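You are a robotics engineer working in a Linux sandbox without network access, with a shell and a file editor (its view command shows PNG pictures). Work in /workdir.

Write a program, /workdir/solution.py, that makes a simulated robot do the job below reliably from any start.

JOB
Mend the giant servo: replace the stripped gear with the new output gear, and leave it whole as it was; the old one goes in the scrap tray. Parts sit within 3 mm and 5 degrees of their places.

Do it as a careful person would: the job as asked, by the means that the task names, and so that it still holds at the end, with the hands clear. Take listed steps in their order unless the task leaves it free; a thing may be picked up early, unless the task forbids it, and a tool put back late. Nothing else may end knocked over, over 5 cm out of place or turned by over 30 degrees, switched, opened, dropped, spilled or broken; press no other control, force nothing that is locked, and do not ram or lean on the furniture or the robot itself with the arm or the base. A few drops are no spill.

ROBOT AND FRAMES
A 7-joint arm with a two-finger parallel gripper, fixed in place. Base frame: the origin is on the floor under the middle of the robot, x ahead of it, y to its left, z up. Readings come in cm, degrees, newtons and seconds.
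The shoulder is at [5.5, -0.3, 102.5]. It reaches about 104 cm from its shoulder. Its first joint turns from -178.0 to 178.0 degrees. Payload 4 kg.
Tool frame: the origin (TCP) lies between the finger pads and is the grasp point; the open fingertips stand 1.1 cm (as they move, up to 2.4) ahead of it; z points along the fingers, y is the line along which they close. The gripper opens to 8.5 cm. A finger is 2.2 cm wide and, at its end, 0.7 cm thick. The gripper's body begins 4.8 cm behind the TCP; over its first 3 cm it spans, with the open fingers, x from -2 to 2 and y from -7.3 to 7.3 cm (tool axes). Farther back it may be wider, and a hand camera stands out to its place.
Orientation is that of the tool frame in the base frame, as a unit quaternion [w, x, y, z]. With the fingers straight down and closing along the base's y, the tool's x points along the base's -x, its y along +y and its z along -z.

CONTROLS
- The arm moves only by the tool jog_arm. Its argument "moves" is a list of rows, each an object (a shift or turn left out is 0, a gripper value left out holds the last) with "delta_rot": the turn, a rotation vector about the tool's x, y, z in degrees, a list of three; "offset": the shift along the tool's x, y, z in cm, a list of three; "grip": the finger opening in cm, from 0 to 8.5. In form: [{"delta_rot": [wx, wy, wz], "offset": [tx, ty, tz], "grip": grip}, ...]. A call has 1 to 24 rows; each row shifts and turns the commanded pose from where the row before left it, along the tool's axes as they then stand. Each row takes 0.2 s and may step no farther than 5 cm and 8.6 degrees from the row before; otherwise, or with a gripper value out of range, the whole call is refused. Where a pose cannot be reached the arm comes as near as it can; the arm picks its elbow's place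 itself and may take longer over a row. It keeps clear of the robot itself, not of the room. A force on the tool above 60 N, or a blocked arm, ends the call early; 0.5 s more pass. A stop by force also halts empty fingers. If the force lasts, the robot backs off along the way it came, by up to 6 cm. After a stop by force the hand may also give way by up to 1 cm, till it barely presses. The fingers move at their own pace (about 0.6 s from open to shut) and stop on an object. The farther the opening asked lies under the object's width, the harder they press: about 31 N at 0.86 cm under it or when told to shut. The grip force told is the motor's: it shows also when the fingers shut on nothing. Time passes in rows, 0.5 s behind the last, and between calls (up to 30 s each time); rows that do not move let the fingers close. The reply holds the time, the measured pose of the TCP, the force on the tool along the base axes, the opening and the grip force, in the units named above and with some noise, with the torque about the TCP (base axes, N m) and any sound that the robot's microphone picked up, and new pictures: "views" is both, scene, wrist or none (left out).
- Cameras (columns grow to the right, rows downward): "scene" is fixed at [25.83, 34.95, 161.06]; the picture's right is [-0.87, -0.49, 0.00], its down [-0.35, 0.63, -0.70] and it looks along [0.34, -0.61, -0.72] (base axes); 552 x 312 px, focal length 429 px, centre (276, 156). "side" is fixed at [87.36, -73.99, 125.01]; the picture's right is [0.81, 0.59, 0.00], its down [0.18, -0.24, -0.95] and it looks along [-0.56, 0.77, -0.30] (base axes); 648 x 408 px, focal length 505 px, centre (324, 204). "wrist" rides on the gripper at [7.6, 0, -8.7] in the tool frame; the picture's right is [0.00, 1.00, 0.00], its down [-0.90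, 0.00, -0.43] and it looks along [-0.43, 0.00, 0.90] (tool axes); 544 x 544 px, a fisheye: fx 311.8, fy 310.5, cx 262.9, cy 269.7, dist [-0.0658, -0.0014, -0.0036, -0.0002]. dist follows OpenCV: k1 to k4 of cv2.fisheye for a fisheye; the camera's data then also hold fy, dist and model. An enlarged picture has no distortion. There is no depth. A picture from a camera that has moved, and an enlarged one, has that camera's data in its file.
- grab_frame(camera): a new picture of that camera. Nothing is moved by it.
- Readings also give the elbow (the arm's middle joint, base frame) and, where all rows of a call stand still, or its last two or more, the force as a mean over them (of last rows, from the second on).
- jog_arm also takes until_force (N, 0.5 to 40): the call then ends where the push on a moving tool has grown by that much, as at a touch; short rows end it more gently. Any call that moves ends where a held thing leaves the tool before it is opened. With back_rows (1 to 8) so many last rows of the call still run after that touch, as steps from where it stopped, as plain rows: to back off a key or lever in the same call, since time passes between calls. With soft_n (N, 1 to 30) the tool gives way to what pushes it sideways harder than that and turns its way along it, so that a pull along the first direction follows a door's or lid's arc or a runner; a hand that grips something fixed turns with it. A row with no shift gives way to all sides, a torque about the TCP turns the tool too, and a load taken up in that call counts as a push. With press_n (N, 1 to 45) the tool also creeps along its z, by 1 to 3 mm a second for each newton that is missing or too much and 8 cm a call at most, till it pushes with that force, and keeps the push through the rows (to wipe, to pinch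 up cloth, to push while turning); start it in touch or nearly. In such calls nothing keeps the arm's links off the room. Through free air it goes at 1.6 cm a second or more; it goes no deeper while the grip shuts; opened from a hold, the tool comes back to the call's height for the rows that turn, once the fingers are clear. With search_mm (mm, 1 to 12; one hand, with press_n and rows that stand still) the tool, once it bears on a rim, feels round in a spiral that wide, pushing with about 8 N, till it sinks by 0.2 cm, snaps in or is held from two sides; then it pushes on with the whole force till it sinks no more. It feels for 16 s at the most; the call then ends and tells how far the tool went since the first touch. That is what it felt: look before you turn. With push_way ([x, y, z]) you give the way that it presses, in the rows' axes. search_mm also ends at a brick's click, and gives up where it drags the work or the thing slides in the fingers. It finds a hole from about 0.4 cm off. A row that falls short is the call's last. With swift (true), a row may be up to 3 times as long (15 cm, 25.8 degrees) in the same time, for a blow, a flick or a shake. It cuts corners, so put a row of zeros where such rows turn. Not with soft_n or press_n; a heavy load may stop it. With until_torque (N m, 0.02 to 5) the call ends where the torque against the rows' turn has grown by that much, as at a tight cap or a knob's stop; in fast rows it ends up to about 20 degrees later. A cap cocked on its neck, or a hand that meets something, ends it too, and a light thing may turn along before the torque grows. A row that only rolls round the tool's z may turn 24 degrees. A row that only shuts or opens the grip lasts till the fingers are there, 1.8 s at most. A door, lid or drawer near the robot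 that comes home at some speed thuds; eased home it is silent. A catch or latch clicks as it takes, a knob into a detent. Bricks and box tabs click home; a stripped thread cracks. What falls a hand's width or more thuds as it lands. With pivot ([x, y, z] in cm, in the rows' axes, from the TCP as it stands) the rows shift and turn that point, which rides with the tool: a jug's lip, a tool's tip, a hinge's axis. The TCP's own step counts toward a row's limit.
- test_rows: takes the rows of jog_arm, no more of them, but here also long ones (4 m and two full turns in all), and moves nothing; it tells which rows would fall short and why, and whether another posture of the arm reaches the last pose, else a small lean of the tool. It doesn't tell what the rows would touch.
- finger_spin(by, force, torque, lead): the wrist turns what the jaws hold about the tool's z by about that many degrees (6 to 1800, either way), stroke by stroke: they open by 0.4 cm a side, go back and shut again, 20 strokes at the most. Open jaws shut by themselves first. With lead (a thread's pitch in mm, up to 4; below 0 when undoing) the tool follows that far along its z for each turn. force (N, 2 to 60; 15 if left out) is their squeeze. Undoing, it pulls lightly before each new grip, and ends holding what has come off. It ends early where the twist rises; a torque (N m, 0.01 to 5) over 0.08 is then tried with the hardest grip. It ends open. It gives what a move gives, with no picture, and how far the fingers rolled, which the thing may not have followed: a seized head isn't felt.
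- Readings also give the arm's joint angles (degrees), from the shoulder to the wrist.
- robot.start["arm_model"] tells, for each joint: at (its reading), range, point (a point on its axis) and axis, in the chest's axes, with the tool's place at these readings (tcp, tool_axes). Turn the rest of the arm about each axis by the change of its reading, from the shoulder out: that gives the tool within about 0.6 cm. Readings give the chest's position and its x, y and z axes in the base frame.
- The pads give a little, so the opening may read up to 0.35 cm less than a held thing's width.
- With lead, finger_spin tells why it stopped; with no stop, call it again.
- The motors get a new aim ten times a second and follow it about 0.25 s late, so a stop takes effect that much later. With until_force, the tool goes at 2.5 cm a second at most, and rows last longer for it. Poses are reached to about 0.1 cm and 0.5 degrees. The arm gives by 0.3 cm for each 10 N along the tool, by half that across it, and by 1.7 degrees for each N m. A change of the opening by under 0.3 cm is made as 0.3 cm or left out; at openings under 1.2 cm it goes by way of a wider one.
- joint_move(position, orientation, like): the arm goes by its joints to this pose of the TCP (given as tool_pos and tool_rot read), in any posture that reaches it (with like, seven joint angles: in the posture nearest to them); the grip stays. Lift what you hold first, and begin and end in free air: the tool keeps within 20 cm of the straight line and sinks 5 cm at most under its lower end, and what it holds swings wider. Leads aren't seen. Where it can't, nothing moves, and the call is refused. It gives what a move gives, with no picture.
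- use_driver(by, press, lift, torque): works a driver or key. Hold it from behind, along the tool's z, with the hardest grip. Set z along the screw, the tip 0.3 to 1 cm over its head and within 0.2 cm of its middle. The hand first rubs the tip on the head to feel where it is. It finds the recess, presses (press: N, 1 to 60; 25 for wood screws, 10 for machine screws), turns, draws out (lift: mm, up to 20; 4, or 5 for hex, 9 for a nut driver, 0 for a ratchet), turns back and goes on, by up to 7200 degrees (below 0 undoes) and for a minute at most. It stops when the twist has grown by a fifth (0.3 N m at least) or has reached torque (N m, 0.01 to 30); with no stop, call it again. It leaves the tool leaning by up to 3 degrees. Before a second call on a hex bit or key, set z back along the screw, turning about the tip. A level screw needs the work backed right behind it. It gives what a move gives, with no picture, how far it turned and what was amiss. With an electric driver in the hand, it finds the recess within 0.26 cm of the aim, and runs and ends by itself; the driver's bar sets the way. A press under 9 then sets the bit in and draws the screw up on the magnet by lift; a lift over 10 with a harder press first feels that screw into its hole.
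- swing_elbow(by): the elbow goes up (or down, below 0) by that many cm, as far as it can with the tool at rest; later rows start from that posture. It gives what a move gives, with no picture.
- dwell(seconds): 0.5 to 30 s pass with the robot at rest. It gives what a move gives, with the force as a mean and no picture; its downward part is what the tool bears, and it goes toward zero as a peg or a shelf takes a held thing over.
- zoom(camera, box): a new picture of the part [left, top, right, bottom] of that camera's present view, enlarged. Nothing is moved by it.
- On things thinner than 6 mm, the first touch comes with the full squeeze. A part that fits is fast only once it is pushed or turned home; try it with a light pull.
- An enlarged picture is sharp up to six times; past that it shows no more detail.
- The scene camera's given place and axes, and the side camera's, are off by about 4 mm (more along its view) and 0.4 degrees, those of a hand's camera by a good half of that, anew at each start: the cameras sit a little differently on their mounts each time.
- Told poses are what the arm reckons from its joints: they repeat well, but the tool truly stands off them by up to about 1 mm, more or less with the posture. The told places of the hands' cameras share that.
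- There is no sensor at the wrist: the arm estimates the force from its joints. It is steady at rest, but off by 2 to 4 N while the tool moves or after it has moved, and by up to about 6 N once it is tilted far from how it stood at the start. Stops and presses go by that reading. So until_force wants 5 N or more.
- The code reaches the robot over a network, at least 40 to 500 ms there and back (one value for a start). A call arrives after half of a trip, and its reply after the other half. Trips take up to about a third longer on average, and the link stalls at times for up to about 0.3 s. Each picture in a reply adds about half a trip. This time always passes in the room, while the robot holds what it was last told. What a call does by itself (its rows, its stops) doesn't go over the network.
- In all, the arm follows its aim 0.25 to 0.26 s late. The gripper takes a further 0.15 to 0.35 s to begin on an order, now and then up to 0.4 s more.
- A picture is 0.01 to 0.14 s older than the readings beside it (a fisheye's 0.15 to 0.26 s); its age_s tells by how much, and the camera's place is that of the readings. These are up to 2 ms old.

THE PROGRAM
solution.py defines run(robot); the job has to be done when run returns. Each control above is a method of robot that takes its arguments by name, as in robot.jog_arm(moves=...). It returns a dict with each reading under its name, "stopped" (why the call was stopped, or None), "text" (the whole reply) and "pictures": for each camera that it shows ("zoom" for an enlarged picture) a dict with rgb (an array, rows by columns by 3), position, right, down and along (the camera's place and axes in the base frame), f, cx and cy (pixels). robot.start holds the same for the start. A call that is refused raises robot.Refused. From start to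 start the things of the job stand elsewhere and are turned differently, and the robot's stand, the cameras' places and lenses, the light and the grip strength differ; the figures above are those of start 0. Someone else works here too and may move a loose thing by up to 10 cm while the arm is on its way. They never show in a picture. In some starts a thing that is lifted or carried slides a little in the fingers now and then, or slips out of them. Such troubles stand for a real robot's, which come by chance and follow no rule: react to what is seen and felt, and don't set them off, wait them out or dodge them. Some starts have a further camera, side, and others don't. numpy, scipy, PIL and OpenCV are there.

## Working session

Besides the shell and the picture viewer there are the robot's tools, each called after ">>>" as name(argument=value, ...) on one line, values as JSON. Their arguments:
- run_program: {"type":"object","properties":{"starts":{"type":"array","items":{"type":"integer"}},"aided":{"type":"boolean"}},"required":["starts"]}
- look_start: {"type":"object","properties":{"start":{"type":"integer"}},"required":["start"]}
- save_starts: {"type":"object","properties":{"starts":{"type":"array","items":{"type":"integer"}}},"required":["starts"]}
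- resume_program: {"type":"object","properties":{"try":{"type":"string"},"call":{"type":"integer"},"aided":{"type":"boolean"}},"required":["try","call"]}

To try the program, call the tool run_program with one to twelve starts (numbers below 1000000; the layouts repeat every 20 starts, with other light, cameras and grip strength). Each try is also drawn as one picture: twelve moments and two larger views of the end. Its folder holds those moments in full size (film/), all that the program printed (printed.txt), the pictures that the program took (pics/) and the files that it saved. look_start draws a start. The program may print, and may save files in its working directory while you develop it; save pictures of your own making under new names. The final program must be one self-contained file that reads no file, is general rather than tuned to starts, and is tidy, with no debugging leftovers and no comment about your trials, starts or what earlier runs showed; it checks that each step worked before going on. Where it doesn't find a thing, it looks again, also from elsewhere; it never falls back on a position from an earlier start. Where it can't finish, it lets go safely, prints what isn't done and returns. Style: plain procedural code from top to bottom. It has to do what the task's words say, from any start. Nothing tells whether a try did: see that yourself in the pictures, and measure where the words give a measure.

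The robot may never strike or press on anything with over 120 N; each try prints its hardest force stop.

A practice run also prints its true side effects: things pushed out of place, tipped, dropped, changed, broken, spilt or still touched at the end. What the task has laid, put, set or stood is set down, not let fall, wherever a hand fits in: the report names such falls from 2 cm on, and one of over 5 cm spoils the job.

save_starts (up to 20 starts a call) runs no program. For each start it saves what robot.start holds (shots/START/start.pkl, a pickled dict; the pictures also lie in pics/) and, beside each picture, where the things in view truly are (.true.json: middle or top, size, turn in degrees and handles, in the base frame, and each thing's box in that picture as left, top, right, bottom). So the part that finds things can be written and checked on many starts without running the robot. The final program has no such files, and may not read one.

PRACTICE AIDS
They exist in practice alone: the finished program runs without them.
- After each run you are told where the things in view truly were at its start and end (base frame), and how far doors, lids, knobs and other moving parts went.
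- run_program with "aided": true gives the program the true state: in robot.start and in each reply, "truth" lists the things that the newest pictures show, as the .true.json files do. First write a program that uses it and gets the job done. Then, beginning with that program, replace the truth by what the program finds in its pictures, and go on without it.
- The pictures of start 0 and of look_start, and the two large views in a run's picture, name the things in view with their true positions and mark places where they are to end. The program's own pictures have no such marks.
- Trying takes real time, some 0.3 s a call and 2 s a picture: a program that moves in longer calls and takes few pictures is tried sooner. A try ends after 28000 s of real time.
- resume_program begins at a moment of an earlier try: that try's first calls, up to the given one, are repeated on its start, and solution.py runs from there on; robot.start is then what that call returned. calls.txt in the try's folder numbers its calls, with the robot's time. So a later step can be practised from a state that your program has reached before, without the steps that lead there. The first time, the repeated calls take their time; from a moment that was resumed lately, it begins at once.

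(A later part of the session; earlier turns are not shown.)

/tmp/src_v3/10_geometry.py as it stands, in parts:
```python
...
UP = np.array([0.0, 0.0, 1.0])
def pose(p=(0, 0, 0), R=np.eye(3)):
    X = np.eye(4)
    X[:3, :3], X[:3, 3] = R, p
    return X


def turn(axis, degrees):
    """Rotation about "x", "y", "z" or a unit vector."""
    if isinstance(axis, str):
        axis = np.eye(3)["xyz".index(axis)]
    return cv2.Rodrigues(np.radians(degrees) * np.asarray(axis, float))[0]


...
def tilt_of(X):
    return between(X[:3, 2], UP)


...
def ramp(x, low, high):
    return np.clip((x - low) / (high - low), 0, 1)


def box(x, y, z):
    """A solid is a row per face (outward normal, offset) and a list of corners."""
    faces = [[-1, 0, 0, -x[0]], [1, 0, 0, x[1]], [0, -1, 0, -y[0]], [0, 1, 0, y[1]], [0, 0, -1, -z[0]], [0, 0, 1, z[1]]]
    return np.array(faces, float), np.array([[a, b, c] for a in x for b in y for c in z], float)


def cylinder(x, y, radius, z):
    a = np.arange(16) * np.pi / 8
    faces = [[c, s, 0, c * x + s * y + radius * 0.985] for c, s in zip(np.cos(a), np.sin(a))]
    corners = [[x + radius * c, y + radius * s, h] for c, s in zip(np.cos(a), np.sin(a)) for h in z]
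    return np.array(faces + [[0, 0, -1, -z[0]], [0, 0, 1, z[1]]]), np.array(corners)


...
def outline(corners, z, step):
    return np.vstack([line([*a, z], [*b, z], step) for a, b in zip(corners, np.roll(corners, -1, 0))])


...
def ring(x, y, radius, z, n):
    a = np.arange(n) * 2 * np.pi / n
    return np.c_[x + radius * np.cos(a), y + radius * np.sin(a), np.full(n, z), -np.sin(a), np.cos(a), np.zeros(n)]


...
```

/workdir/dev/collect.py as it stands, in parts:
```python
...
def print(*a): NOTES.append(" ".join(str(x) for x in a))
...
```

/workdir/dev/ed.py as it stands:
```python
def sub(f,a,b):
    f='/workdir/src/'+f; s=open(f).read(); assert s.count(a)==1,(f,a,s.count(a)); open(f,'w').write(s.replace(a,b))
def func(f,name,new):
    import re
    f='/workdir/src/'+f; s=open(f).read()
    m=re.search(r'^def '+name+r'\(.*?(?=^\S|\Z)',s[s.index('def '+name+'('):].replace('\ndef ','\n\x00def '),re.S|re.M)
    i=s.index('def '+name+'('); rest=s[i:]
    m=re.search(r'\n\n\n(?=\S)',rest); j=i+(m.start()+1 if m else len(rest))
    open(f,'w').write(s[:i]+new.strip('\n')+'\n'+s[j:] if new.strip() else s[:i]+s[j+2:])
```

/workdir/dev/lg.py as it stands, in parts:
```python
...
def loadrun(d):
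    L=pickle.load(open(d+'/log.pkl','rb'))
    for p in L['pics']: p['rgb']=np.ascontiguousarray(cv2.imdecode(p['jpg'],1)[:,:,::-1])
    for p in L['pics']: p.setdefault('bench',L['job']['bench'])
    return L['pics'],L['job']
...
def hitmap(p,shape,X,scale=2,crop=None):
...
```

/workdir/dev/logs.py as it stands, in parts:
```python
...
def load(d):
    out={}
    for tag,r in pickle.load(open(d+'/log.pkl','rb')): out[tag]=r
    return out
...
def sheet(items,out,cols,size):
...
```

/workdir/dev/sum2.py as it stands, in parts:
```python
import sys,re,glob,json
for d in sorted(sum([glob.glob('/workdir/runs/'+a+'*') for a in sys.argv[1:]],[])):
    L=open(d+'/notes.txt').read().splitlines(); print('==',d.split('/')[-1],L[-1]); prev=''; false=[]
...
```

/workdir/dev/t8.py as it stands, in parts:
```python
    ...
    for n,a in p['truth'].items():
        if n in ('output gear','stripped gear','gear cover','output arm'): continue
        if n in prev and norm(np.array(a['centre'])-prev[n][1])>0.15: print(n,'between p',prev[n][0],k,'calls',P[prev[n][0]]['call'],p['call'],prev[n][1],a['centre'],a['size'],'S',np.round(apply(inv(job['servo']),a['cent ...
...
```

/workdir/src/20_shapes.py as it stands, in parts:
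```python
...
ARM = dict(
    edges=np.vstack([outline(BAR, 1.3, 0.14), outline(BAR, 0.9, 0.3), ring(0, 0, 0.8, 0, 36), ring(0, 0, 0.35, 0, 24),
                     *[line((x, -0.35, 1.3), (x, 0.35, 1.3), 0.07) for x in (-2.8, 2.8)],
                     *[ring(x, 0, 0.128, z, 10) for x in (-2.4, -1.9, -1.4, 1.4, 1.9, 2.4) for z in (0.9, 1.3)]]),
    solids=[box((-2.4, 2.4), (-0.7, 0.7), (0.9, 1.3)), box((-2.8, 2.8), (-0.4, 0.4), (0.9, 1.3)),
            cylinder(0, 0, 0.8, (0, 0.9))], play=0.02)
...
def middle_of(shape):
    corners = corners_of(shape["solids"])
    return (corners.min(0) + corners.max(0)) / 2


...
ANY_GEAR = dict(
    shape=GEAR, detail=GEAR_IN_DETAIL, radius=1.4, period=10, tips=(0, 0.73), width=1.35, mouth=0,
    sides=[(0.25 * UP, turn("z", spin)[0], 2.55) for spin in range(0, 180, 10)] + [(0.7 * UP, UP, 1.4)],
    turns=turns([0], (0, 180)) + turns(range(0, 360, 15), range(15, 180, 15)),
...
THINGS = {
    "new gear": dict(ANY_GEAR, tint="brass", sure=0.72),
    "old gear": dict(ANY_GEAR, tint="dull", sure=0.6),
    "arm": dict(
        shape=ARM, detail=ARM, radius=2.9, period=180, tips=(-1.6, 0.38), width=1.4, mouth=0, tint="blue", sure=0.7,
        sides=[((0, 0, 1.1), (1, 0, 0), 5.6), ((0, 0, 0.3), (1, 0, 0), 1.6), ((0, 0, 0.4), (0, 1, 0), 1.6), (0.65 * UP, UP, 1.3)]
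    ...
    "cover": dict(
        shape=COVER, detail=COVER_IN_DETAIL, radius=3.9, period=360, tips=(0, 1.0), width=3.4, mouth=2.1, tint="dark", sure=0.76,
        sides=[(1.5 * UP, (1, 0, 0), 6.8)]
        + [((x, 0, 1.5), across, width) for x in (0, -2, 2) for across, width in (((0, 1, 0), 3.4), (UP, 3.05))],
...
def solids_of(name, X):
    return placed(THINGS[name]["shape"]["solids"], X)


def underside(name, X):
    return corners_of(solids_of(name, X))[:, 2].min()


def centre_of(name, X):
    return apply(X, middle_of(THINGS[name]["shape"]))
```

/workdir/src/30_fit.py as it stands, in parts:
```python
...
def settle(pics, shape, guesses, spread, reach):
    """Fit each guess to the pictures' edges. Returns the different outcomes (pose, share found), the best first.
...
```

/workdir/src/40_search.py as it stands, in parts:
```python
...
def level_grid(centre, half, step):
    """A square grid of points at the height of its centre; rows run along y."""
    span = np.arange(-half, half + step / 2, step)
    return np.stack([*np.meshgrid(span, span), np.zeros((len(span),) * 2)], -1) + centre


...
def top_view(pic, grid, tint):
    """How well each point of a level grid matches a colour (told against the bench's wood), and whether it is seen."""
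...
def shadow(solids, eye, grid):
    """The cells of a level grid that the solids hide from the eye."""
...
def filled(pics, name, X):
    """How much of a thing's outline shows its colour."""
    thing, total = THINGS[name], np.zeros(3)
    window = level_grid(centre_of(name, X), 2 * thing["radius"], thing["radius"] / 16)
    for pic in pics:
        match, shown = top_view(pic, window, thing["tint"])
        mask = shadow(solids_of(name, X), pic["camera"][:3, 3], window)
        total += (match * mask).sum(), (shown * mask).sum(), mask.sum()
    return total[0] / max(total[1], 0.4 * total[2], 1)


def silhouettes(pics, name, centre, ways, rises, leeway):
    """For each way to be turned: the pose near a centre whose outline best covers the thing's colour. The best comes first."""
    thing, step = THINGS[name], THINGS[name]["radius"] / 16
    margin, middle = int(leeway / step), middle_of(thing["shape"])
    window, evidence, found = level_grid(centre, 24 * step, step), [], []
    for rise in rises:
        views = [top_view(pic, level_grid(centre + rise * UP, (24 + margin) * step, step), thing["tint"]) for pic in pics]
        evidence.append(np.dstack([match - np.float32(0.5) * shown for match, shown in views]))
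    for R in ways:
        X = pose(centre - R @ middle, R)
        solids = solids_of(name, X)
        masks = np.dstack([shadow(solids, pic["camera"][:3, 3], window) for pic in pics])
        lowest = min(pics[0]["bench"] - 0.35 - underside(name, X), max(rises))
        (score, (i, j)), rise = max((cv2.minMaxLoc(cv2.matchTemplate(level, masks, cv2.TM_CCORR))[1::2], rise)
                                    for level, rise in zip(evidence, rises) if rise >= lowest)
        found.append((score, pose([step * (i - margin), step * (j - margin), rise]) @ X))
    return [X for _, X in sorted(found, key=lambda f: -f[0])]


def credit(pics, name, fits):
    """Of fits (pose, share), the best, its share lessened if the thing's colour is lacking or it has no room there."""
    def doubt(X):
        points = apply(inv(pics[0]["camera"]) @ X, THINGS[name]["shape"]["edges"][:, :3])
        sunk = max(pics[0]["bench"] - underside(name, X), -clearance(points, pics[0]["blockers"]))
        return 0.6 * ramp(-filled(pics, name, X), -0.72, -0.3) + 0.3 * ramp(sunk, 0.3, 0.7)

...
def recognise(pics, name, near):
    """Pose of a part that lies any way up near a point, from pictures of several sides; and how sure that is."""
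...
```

View /workdir/dev/s.png

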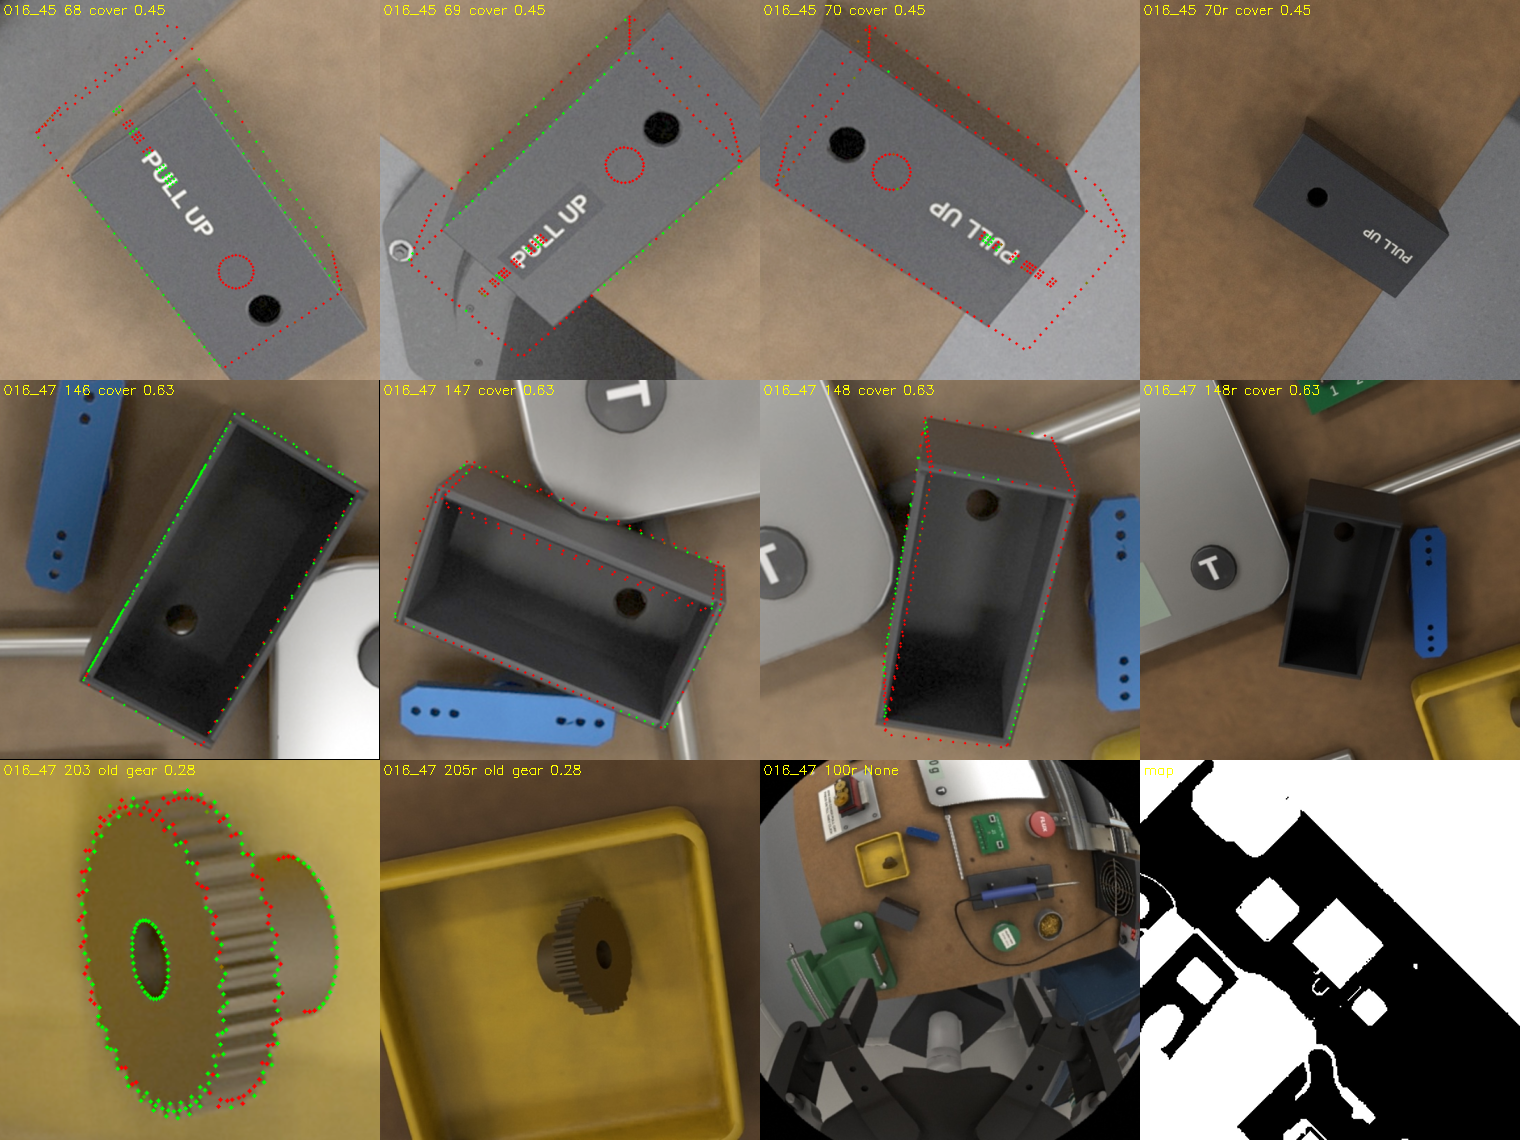

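```bash
cd /workdir && cat > dev/e1.py <<'E'
from ed import *
func('40_search.py','silhouettes','''
def silhouettes(pics, name, centre, ways, rises, leeway):
    """For each way to be turned: the pose near a centre whose outline best bounds the thing's colour. The best comes first."""
    thing, step = THINGS[name], THINGS[name]["radius"] / 16
    margin, middle = int(leeway / step), middle_of(thing["shape"])
    window, evidence, found = level_grid(centre, 24 * step, step), [], []
    for rise in rises:
        views = [top_view(pic, level_grid(centre + rise * UP, (24 + margin) * step, step), thing["tint"]) for pic in pics]
        level = np.dstack([match - np.float32(0.5) * shown for match, shown in views])
        evidence.append(level - np.float32(0.8) * cv2.GaussianBlur(level, (0, 0), 2.5).reshape(level.shape))
    for R in ways:
        X = pose(centre - R @ middle, R)
        solids = solids_of(name, X)
        masks = np.dstack([shadow(solids, pic["camera"][:3, 3], window) for pic in pics])
        lowest = min(pics[0]["bench"] - 0.35 - underside(name, X), max(rises))
        (score, (i, j)), rise = max((cv2.minMaxLoc(cv2.matchTemplate(level, masks, cv2.TM_CCORR))[1::2], rise)
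                                    for level, rise in zip(evidence, rises) if rise >= lowest)
        found.append((score, pose([step * (i - margin), step * (j - margin), rise]) @ X))
    return [X for _, X in sorted(found, key=lambda f: -f[0])]
''')
sub('40_search.py','''2 * thing["radius"], thing["radius"] / 16)''','''1.5 * thing["radius"], thing["radius"] / 60)''')
sub('40_search.py','''return 0.6 * ramp(-filled(pics, name, X), -0.72, -0.3) + 0.3''','''return 0.5 * ramp(THINGS[name]["fill"] - filled(pics, name, X), 0, 0.3) + 0.3''')
sub('20_shapes.py','''tint="brass", sure=0.72)''','''tint="brass", fill=0.6, sure=0.72)''')
sub('20_shapes.py','''tint="dull", sure=0.6)''','''tint="dull", fill=0.45, sure=0.6)''')
sub('20_shapes.py','''mouth=0, tint="blue", sure=0.7,''','''mouth=0,
        tint="blue", fill=0.6, sure=0.7,''')
sub('20_shapes.py','''mouth=2.1, tint="dark", sure=0.76,''','''mouth=2.1,
        tint="dark", fill=0.75, sure=0.76,''')
E
python3 dev/e1.py
cat > dev/mk.py <<'E'
from lg import *
N={"new gear": "output gear", "old gear": "stripped gear", "arm": "output arm", "cover": "gear cover"}
C=[]
for d in sorted(sum([glob.glob('/workdir/runs/'+a+'*') for a in sys.argv[1:]],[])):
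    P,job=loadrun(d); n={}
    for k,p in enumerate(P):
        if 'guess' in p and isinstance(p['guess'],np.ndarray) and p['guess'].shape==(3,):
            name=p['at']; tr=p['truth'].get(N[name])
            if tr and norm(p['guess']-tr['centre'])<3:
                key=(name,tuple(np.round(tr['centre'])),tr['tilt']); n[key]=n.get(key,0)+1
                if n[key]<=2 and not (name=='new gear' and tr['tilt']<5 and k<20):
                    C.append((d.split('/')[-1].replace('_start','_'),k,[{a:b for a,b in q.items() if a not in('rgb','truth','fits','known')} for q in P[k-2:k+1]],name,p['guess'],tr))
pickle.dump(C,open('/workdir/dev/cases.pkl','wb')); print(len(C))
E
python3 dev/mk.py 015 016
cat > dev/t2.py <<'E'
from lg import *
cv2.setNumThreads(1)
def cases(sel=lambda c:True):
    for c in pickle.load(open('/workdir/dev/cases.pkl','rb')):
        if sel(c):
            for p in c[2]: p['rgb']=np.ascontiguousarray(cv2.imdecode(p['jpg'],1)[:,:,::-1])
            yield c
if __name__=='__main__':
    part=int(sys.argv[1]); names=sys.argv[2].split(',')
    for i,(d,k,pics,name,c,tr) in enumerate(cases(lambda c:any(n in c[3] for n in names))):
        if i%2!=part: continue
        t=time.time(); X,s=recognise(pics,name,c); t=time.time()-t; e=norm(centre_of(name,X)-tr['centre'])
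        print(name,d,k,f"{s:.2f} f{filled(pics,name,X):.2f} e{e:.2f}",round(tilt_of(X)),tr['tilt'],f"{t:.0f}s","BAD" if e>0.4 or abs(tilt_of(X)-tr['tilt'])>6 else "",flush=True)
E
cat > dev/rec.sh <<'E'
export OMP_NUM_THREADS=1 OPENBLAS_NUM_THREADS=1
cd /workdir; (python3 dev/t2.py 0 "$1" > /tmp/a.txt & python3 dev/t2.py 1 "$1" > /tmp/b.txt; wait); sort /tmp/a.txt /tmp/b.txt
E
chmod +x dev/rec.sh; dev/rec.sh cover,arm
```

```text
52
Still running in the background as job /tmp/bash_jobs.1000/15423cf9d2a6 (pid 4959).
```

```bash
cat /tmp/bash_jobs.1000/15423cf9d2a6/stdout /tmp/bash_jobs.1000/15423cf9d2a6/stderr
```

```text
52
arm 015_43 21 0.68 f0.89 e0.03 179 180 31s 
arm 016_43 21 0.60 f0.70 e0.18 108 103 28s 
arm 016_43 27 0.61 f0.70 e0.18 107 103 35s 
arm 016_44 144 0.55 f0.91 e0.23 94 103 25s BAD
arm 016_44 151 0.56 f0.86 e0.18 93 103 32s BAD
arm 016_44 166 0.54 f0.78 e0.07 102 103 32s 
arm 016_44 172 0.54 f0.87 e0.29 93 103 26s BAD
arm 016_44 179 0.88 f0.88 e0.10 1 0 26s 
arm 016_44 21 0.54 f0.88 e0.38 93 103 28s BAD
arm 016_44 27 0.57 f0.78 e0.09 102 103 32s 
arm 016_45 173 0.74 f0.88 e0.16 179 180 24s 
arm 016_45 180 0.73 f0.88 e0.14 179 180 37s 
arm 016_45 188 0.65 f0.88 e0.17 180 180 28s 
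arm 016_45 196 0.60 f0.68 e0.17 104 103 30s 
arm 016_45 202 0.60 f0.69 e0.17 104 103 30s 
arm 016_45 21 0.63 f0.71 e0.16 108 103 25s 
arm 016_45 222 0.83 f0.87 e0.26 0 0 29s 
arm 016_45 27 0.62 f0.71 e0.16 107 103 25s 
arm 016_47 187 0.84 f0.90 e0.10 0 0 29s 
arm 016_47 21 0.80 f0.89 e0.12 0 0 27s 
cover 015_43 30 0.74 f0.92 e0.10 90 90 38s 
cover 015_43 42 0.77 f0.93 e0.12 90 90 35s 
cover 015_44 23 0.88 f0.91 e0.19 180 180 32s 
cover 016_43 40 0.90 f0.95 e0.17 176 175 43s 
cover 016_43 67 0.33 f0.95 e0.84 89 175 47s BAD
cover 016_44 186 0.83 f0.95 e0.19 88 90 42s 
cover 016_45 34 0.88 f0.91 e0.25 179 180 38s 
cover 016_45 70 0.91 f0.87 e0.15 0 0 50s 
cover 016_45 82 0.89 f0.88 e0.19 0 0 37s 
cover 016_47 104 0.85 f0.93 e0.13 90 90 36s 
cover 016_47 112 0.93 f0.92 e0.14 0 0 26s 
cover 016_47 120 0.89 f0.95 e0.28 171 171 30s 
cover 016_47 132 0.61 f0.95 e0.18 84 171 27s BAD
cover 016_47 162 0.93 f0.93 e0.13 90 90 38s 
cover 016_47 170 0.84 f0.93 e0.24 0 0 34s 
cover 016_47 49 0.94 f0.94 e0.23 168 168 46s 
```

```bash
cd /workdir && cat > dev/t9.py <<'E'
from t2 import *
C=list(cases(lambda c:c[3]=='arm' and c[5]['tilt']>30)); print(C[0][5])
def arm(zb=0.9,r=0.8,zh=0.0,ri=0.35,w=0.7):
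    B=[(2.8,w-0.3),(2.4,w),(-2.4,w),(-2.8,w-0.3),(-2.8,0.3-w),(-2.4,-w),(2.4,-w),(2.8,0.3-w)]
    return dict(ARM,edges=np.vstack([outline(B, 1.3, 0.14), outline(B, zb, 0.2), ring(0, 0, r, zh, 36), ring(0,0,ri,zh,24),
       *[ring(x, 0, 0.128, z, 10) for x in (-2.4, -1.9, -1.4, 1.4, 1.9, 2.4) for z in (zb, 1.3)]]),
       solids=[box((-2.4, 2.4), (-w, w), (zb, 1.3)), box((-2.8, 2.8), (0.3-w, w-0.3), (zb, 1.3)),cylinder(0, 0, 0.8, (zh, zb))])
S=[]
for d,k,pics,name,c,tr in C[::2]:
    R=[turn('z',tr['yaw']+90+a)@turn('x',s*tr['tilt']) for a in (0,90) for s in (1,-1)]
    G=[pose(np.array(tr['centre'])+[-0.1,0.05,-0.05]-r@[0,0,0.65],r) for r in R]
    X,s=settle(pics,arm(),G,[0.2]*3+[0.5,2,3],0.25)[0]; S.append((pics,X)); print(d,k,round(s,2),round(tilt_of(X)),tr['tilt'])
def ev(**kw): 
    o=[settle(p,arm(**kw),[X],[0.2]*3+[3,3,3],0.1)[0] for p,X in S]; print(kw,np.round([q for _,q in o],2),round(np.mean([q for _,q in o]),3),[round(tilt_of(X)) for X,_ in o],flush=True)
ev()
for kw in [dict(zb=0.95),dict(zb=0.85),dict(r=0.75),dict(r=0.7),dict(ri=0.32),dict(ri=0.38),dict(zh=0.05),dict(zh=-0.05),dict(zh=0.1),dict(w=0.67),dict(w=0.73)]: ev(**kw)
ims=[(str(i),hitmap(p,arm(),X,3)) for i in (1,3) for p in S[i][0] for X in [S[i][1]]]
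sheet(ims,'/workdir/dev/s.png',3,520)
E
python3 dev/t9.py
```

```text
{'name': 'output arm', 'centre': [49.7, 4.5, 86.6], 'size': [1.6, 5.6, 1.3], 'yaw': 147.0, 'tilt': 180, 'foot_top_z': [86.0, 87.3]}
015_43 21 0.7 179 180
016_43 27 0.57 103 103
016_44 27 0.52 103 103
016_44 151 0.51 103 103
016_44 172 0.49 103 103
016_45 27 0.54 104 103
016_45 180 0.75 179 180
016_45 196 0.59 103 103
{} [0.72 0.56 0.51 0.5  0.5  0.58 0.74 0.6 ] 0.59 [179, 107, 103, 102, 102, 107, 179, 104]
{'zb': 0.95} [0.69 0.48 0.47 0.45 0.5  0.52 0.72 0.48] 0.539 [178, 107, 104, 104, 101, 107, 179, 105]
{'zb': 0.85} [0.71 0.59 0.63 0.64 0.62 0.65 0.76 0.7 ] 0.663 [178, 107, 102, 102, 102, 107, 179, 104]
{'r': 0.75} [0.68 0.62 0.54 0.54 0.54 0.6  0.75 0.65] 0.614 [177, 105, 103, 102, 104, 106, 177, 104]
{'r': 0.7} [0.68 0.58 0.53 0.5  0.54 0.64 0.71 0.65] 0.603 [177, 107, 104, 102, 104, 106, 177, 104]
{'ri': 0.32} [0.73 0.54 0.51 0.5  0.47 0.56 0.78 0.57] 0.583 [179, 107, 102, 102, 102, 107, 179, 104]
{'ri': 0.38} [0.77 0.57 0.51 0.55 0.53 0.61 0.8  0.6 ] 0.618 [179, 107, 103, 102, 102, 106, 179, 104]
{'zh': 0.05} [0.71 0.65 0.56 0.57 0.56 0.61 0.75 0.61] 0.627 [178, 104, 103, 103, 102, 105, 180, 103]
{'zh': -0.05} [0.71 0.52 0.49 0.49 0.48 0.56 0.73 0.56] 0.567 [179, 107, 103, 104, 100, 106, 179, 104]
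{'zh': 0.1} [0.68 0.55 0.52 0.52 0.51 0.56 0.76 0.55] 0.58 [178, 107, 103, 102, 100, 107, 179, 104]
{'w': 0.67} [0.6  0.61 0.5  0.49 0.47 0.64 0.61 0.56] 0.56 [179, 107, 105, 103, 101, 106, 179, 104]
{'w': 0.73} [0.59 0.54 0.56 0.55 0.52 0.58 0.61 0.57] 0.565 [178, 107, 101, 101, 101, 107, 178, 104]
```

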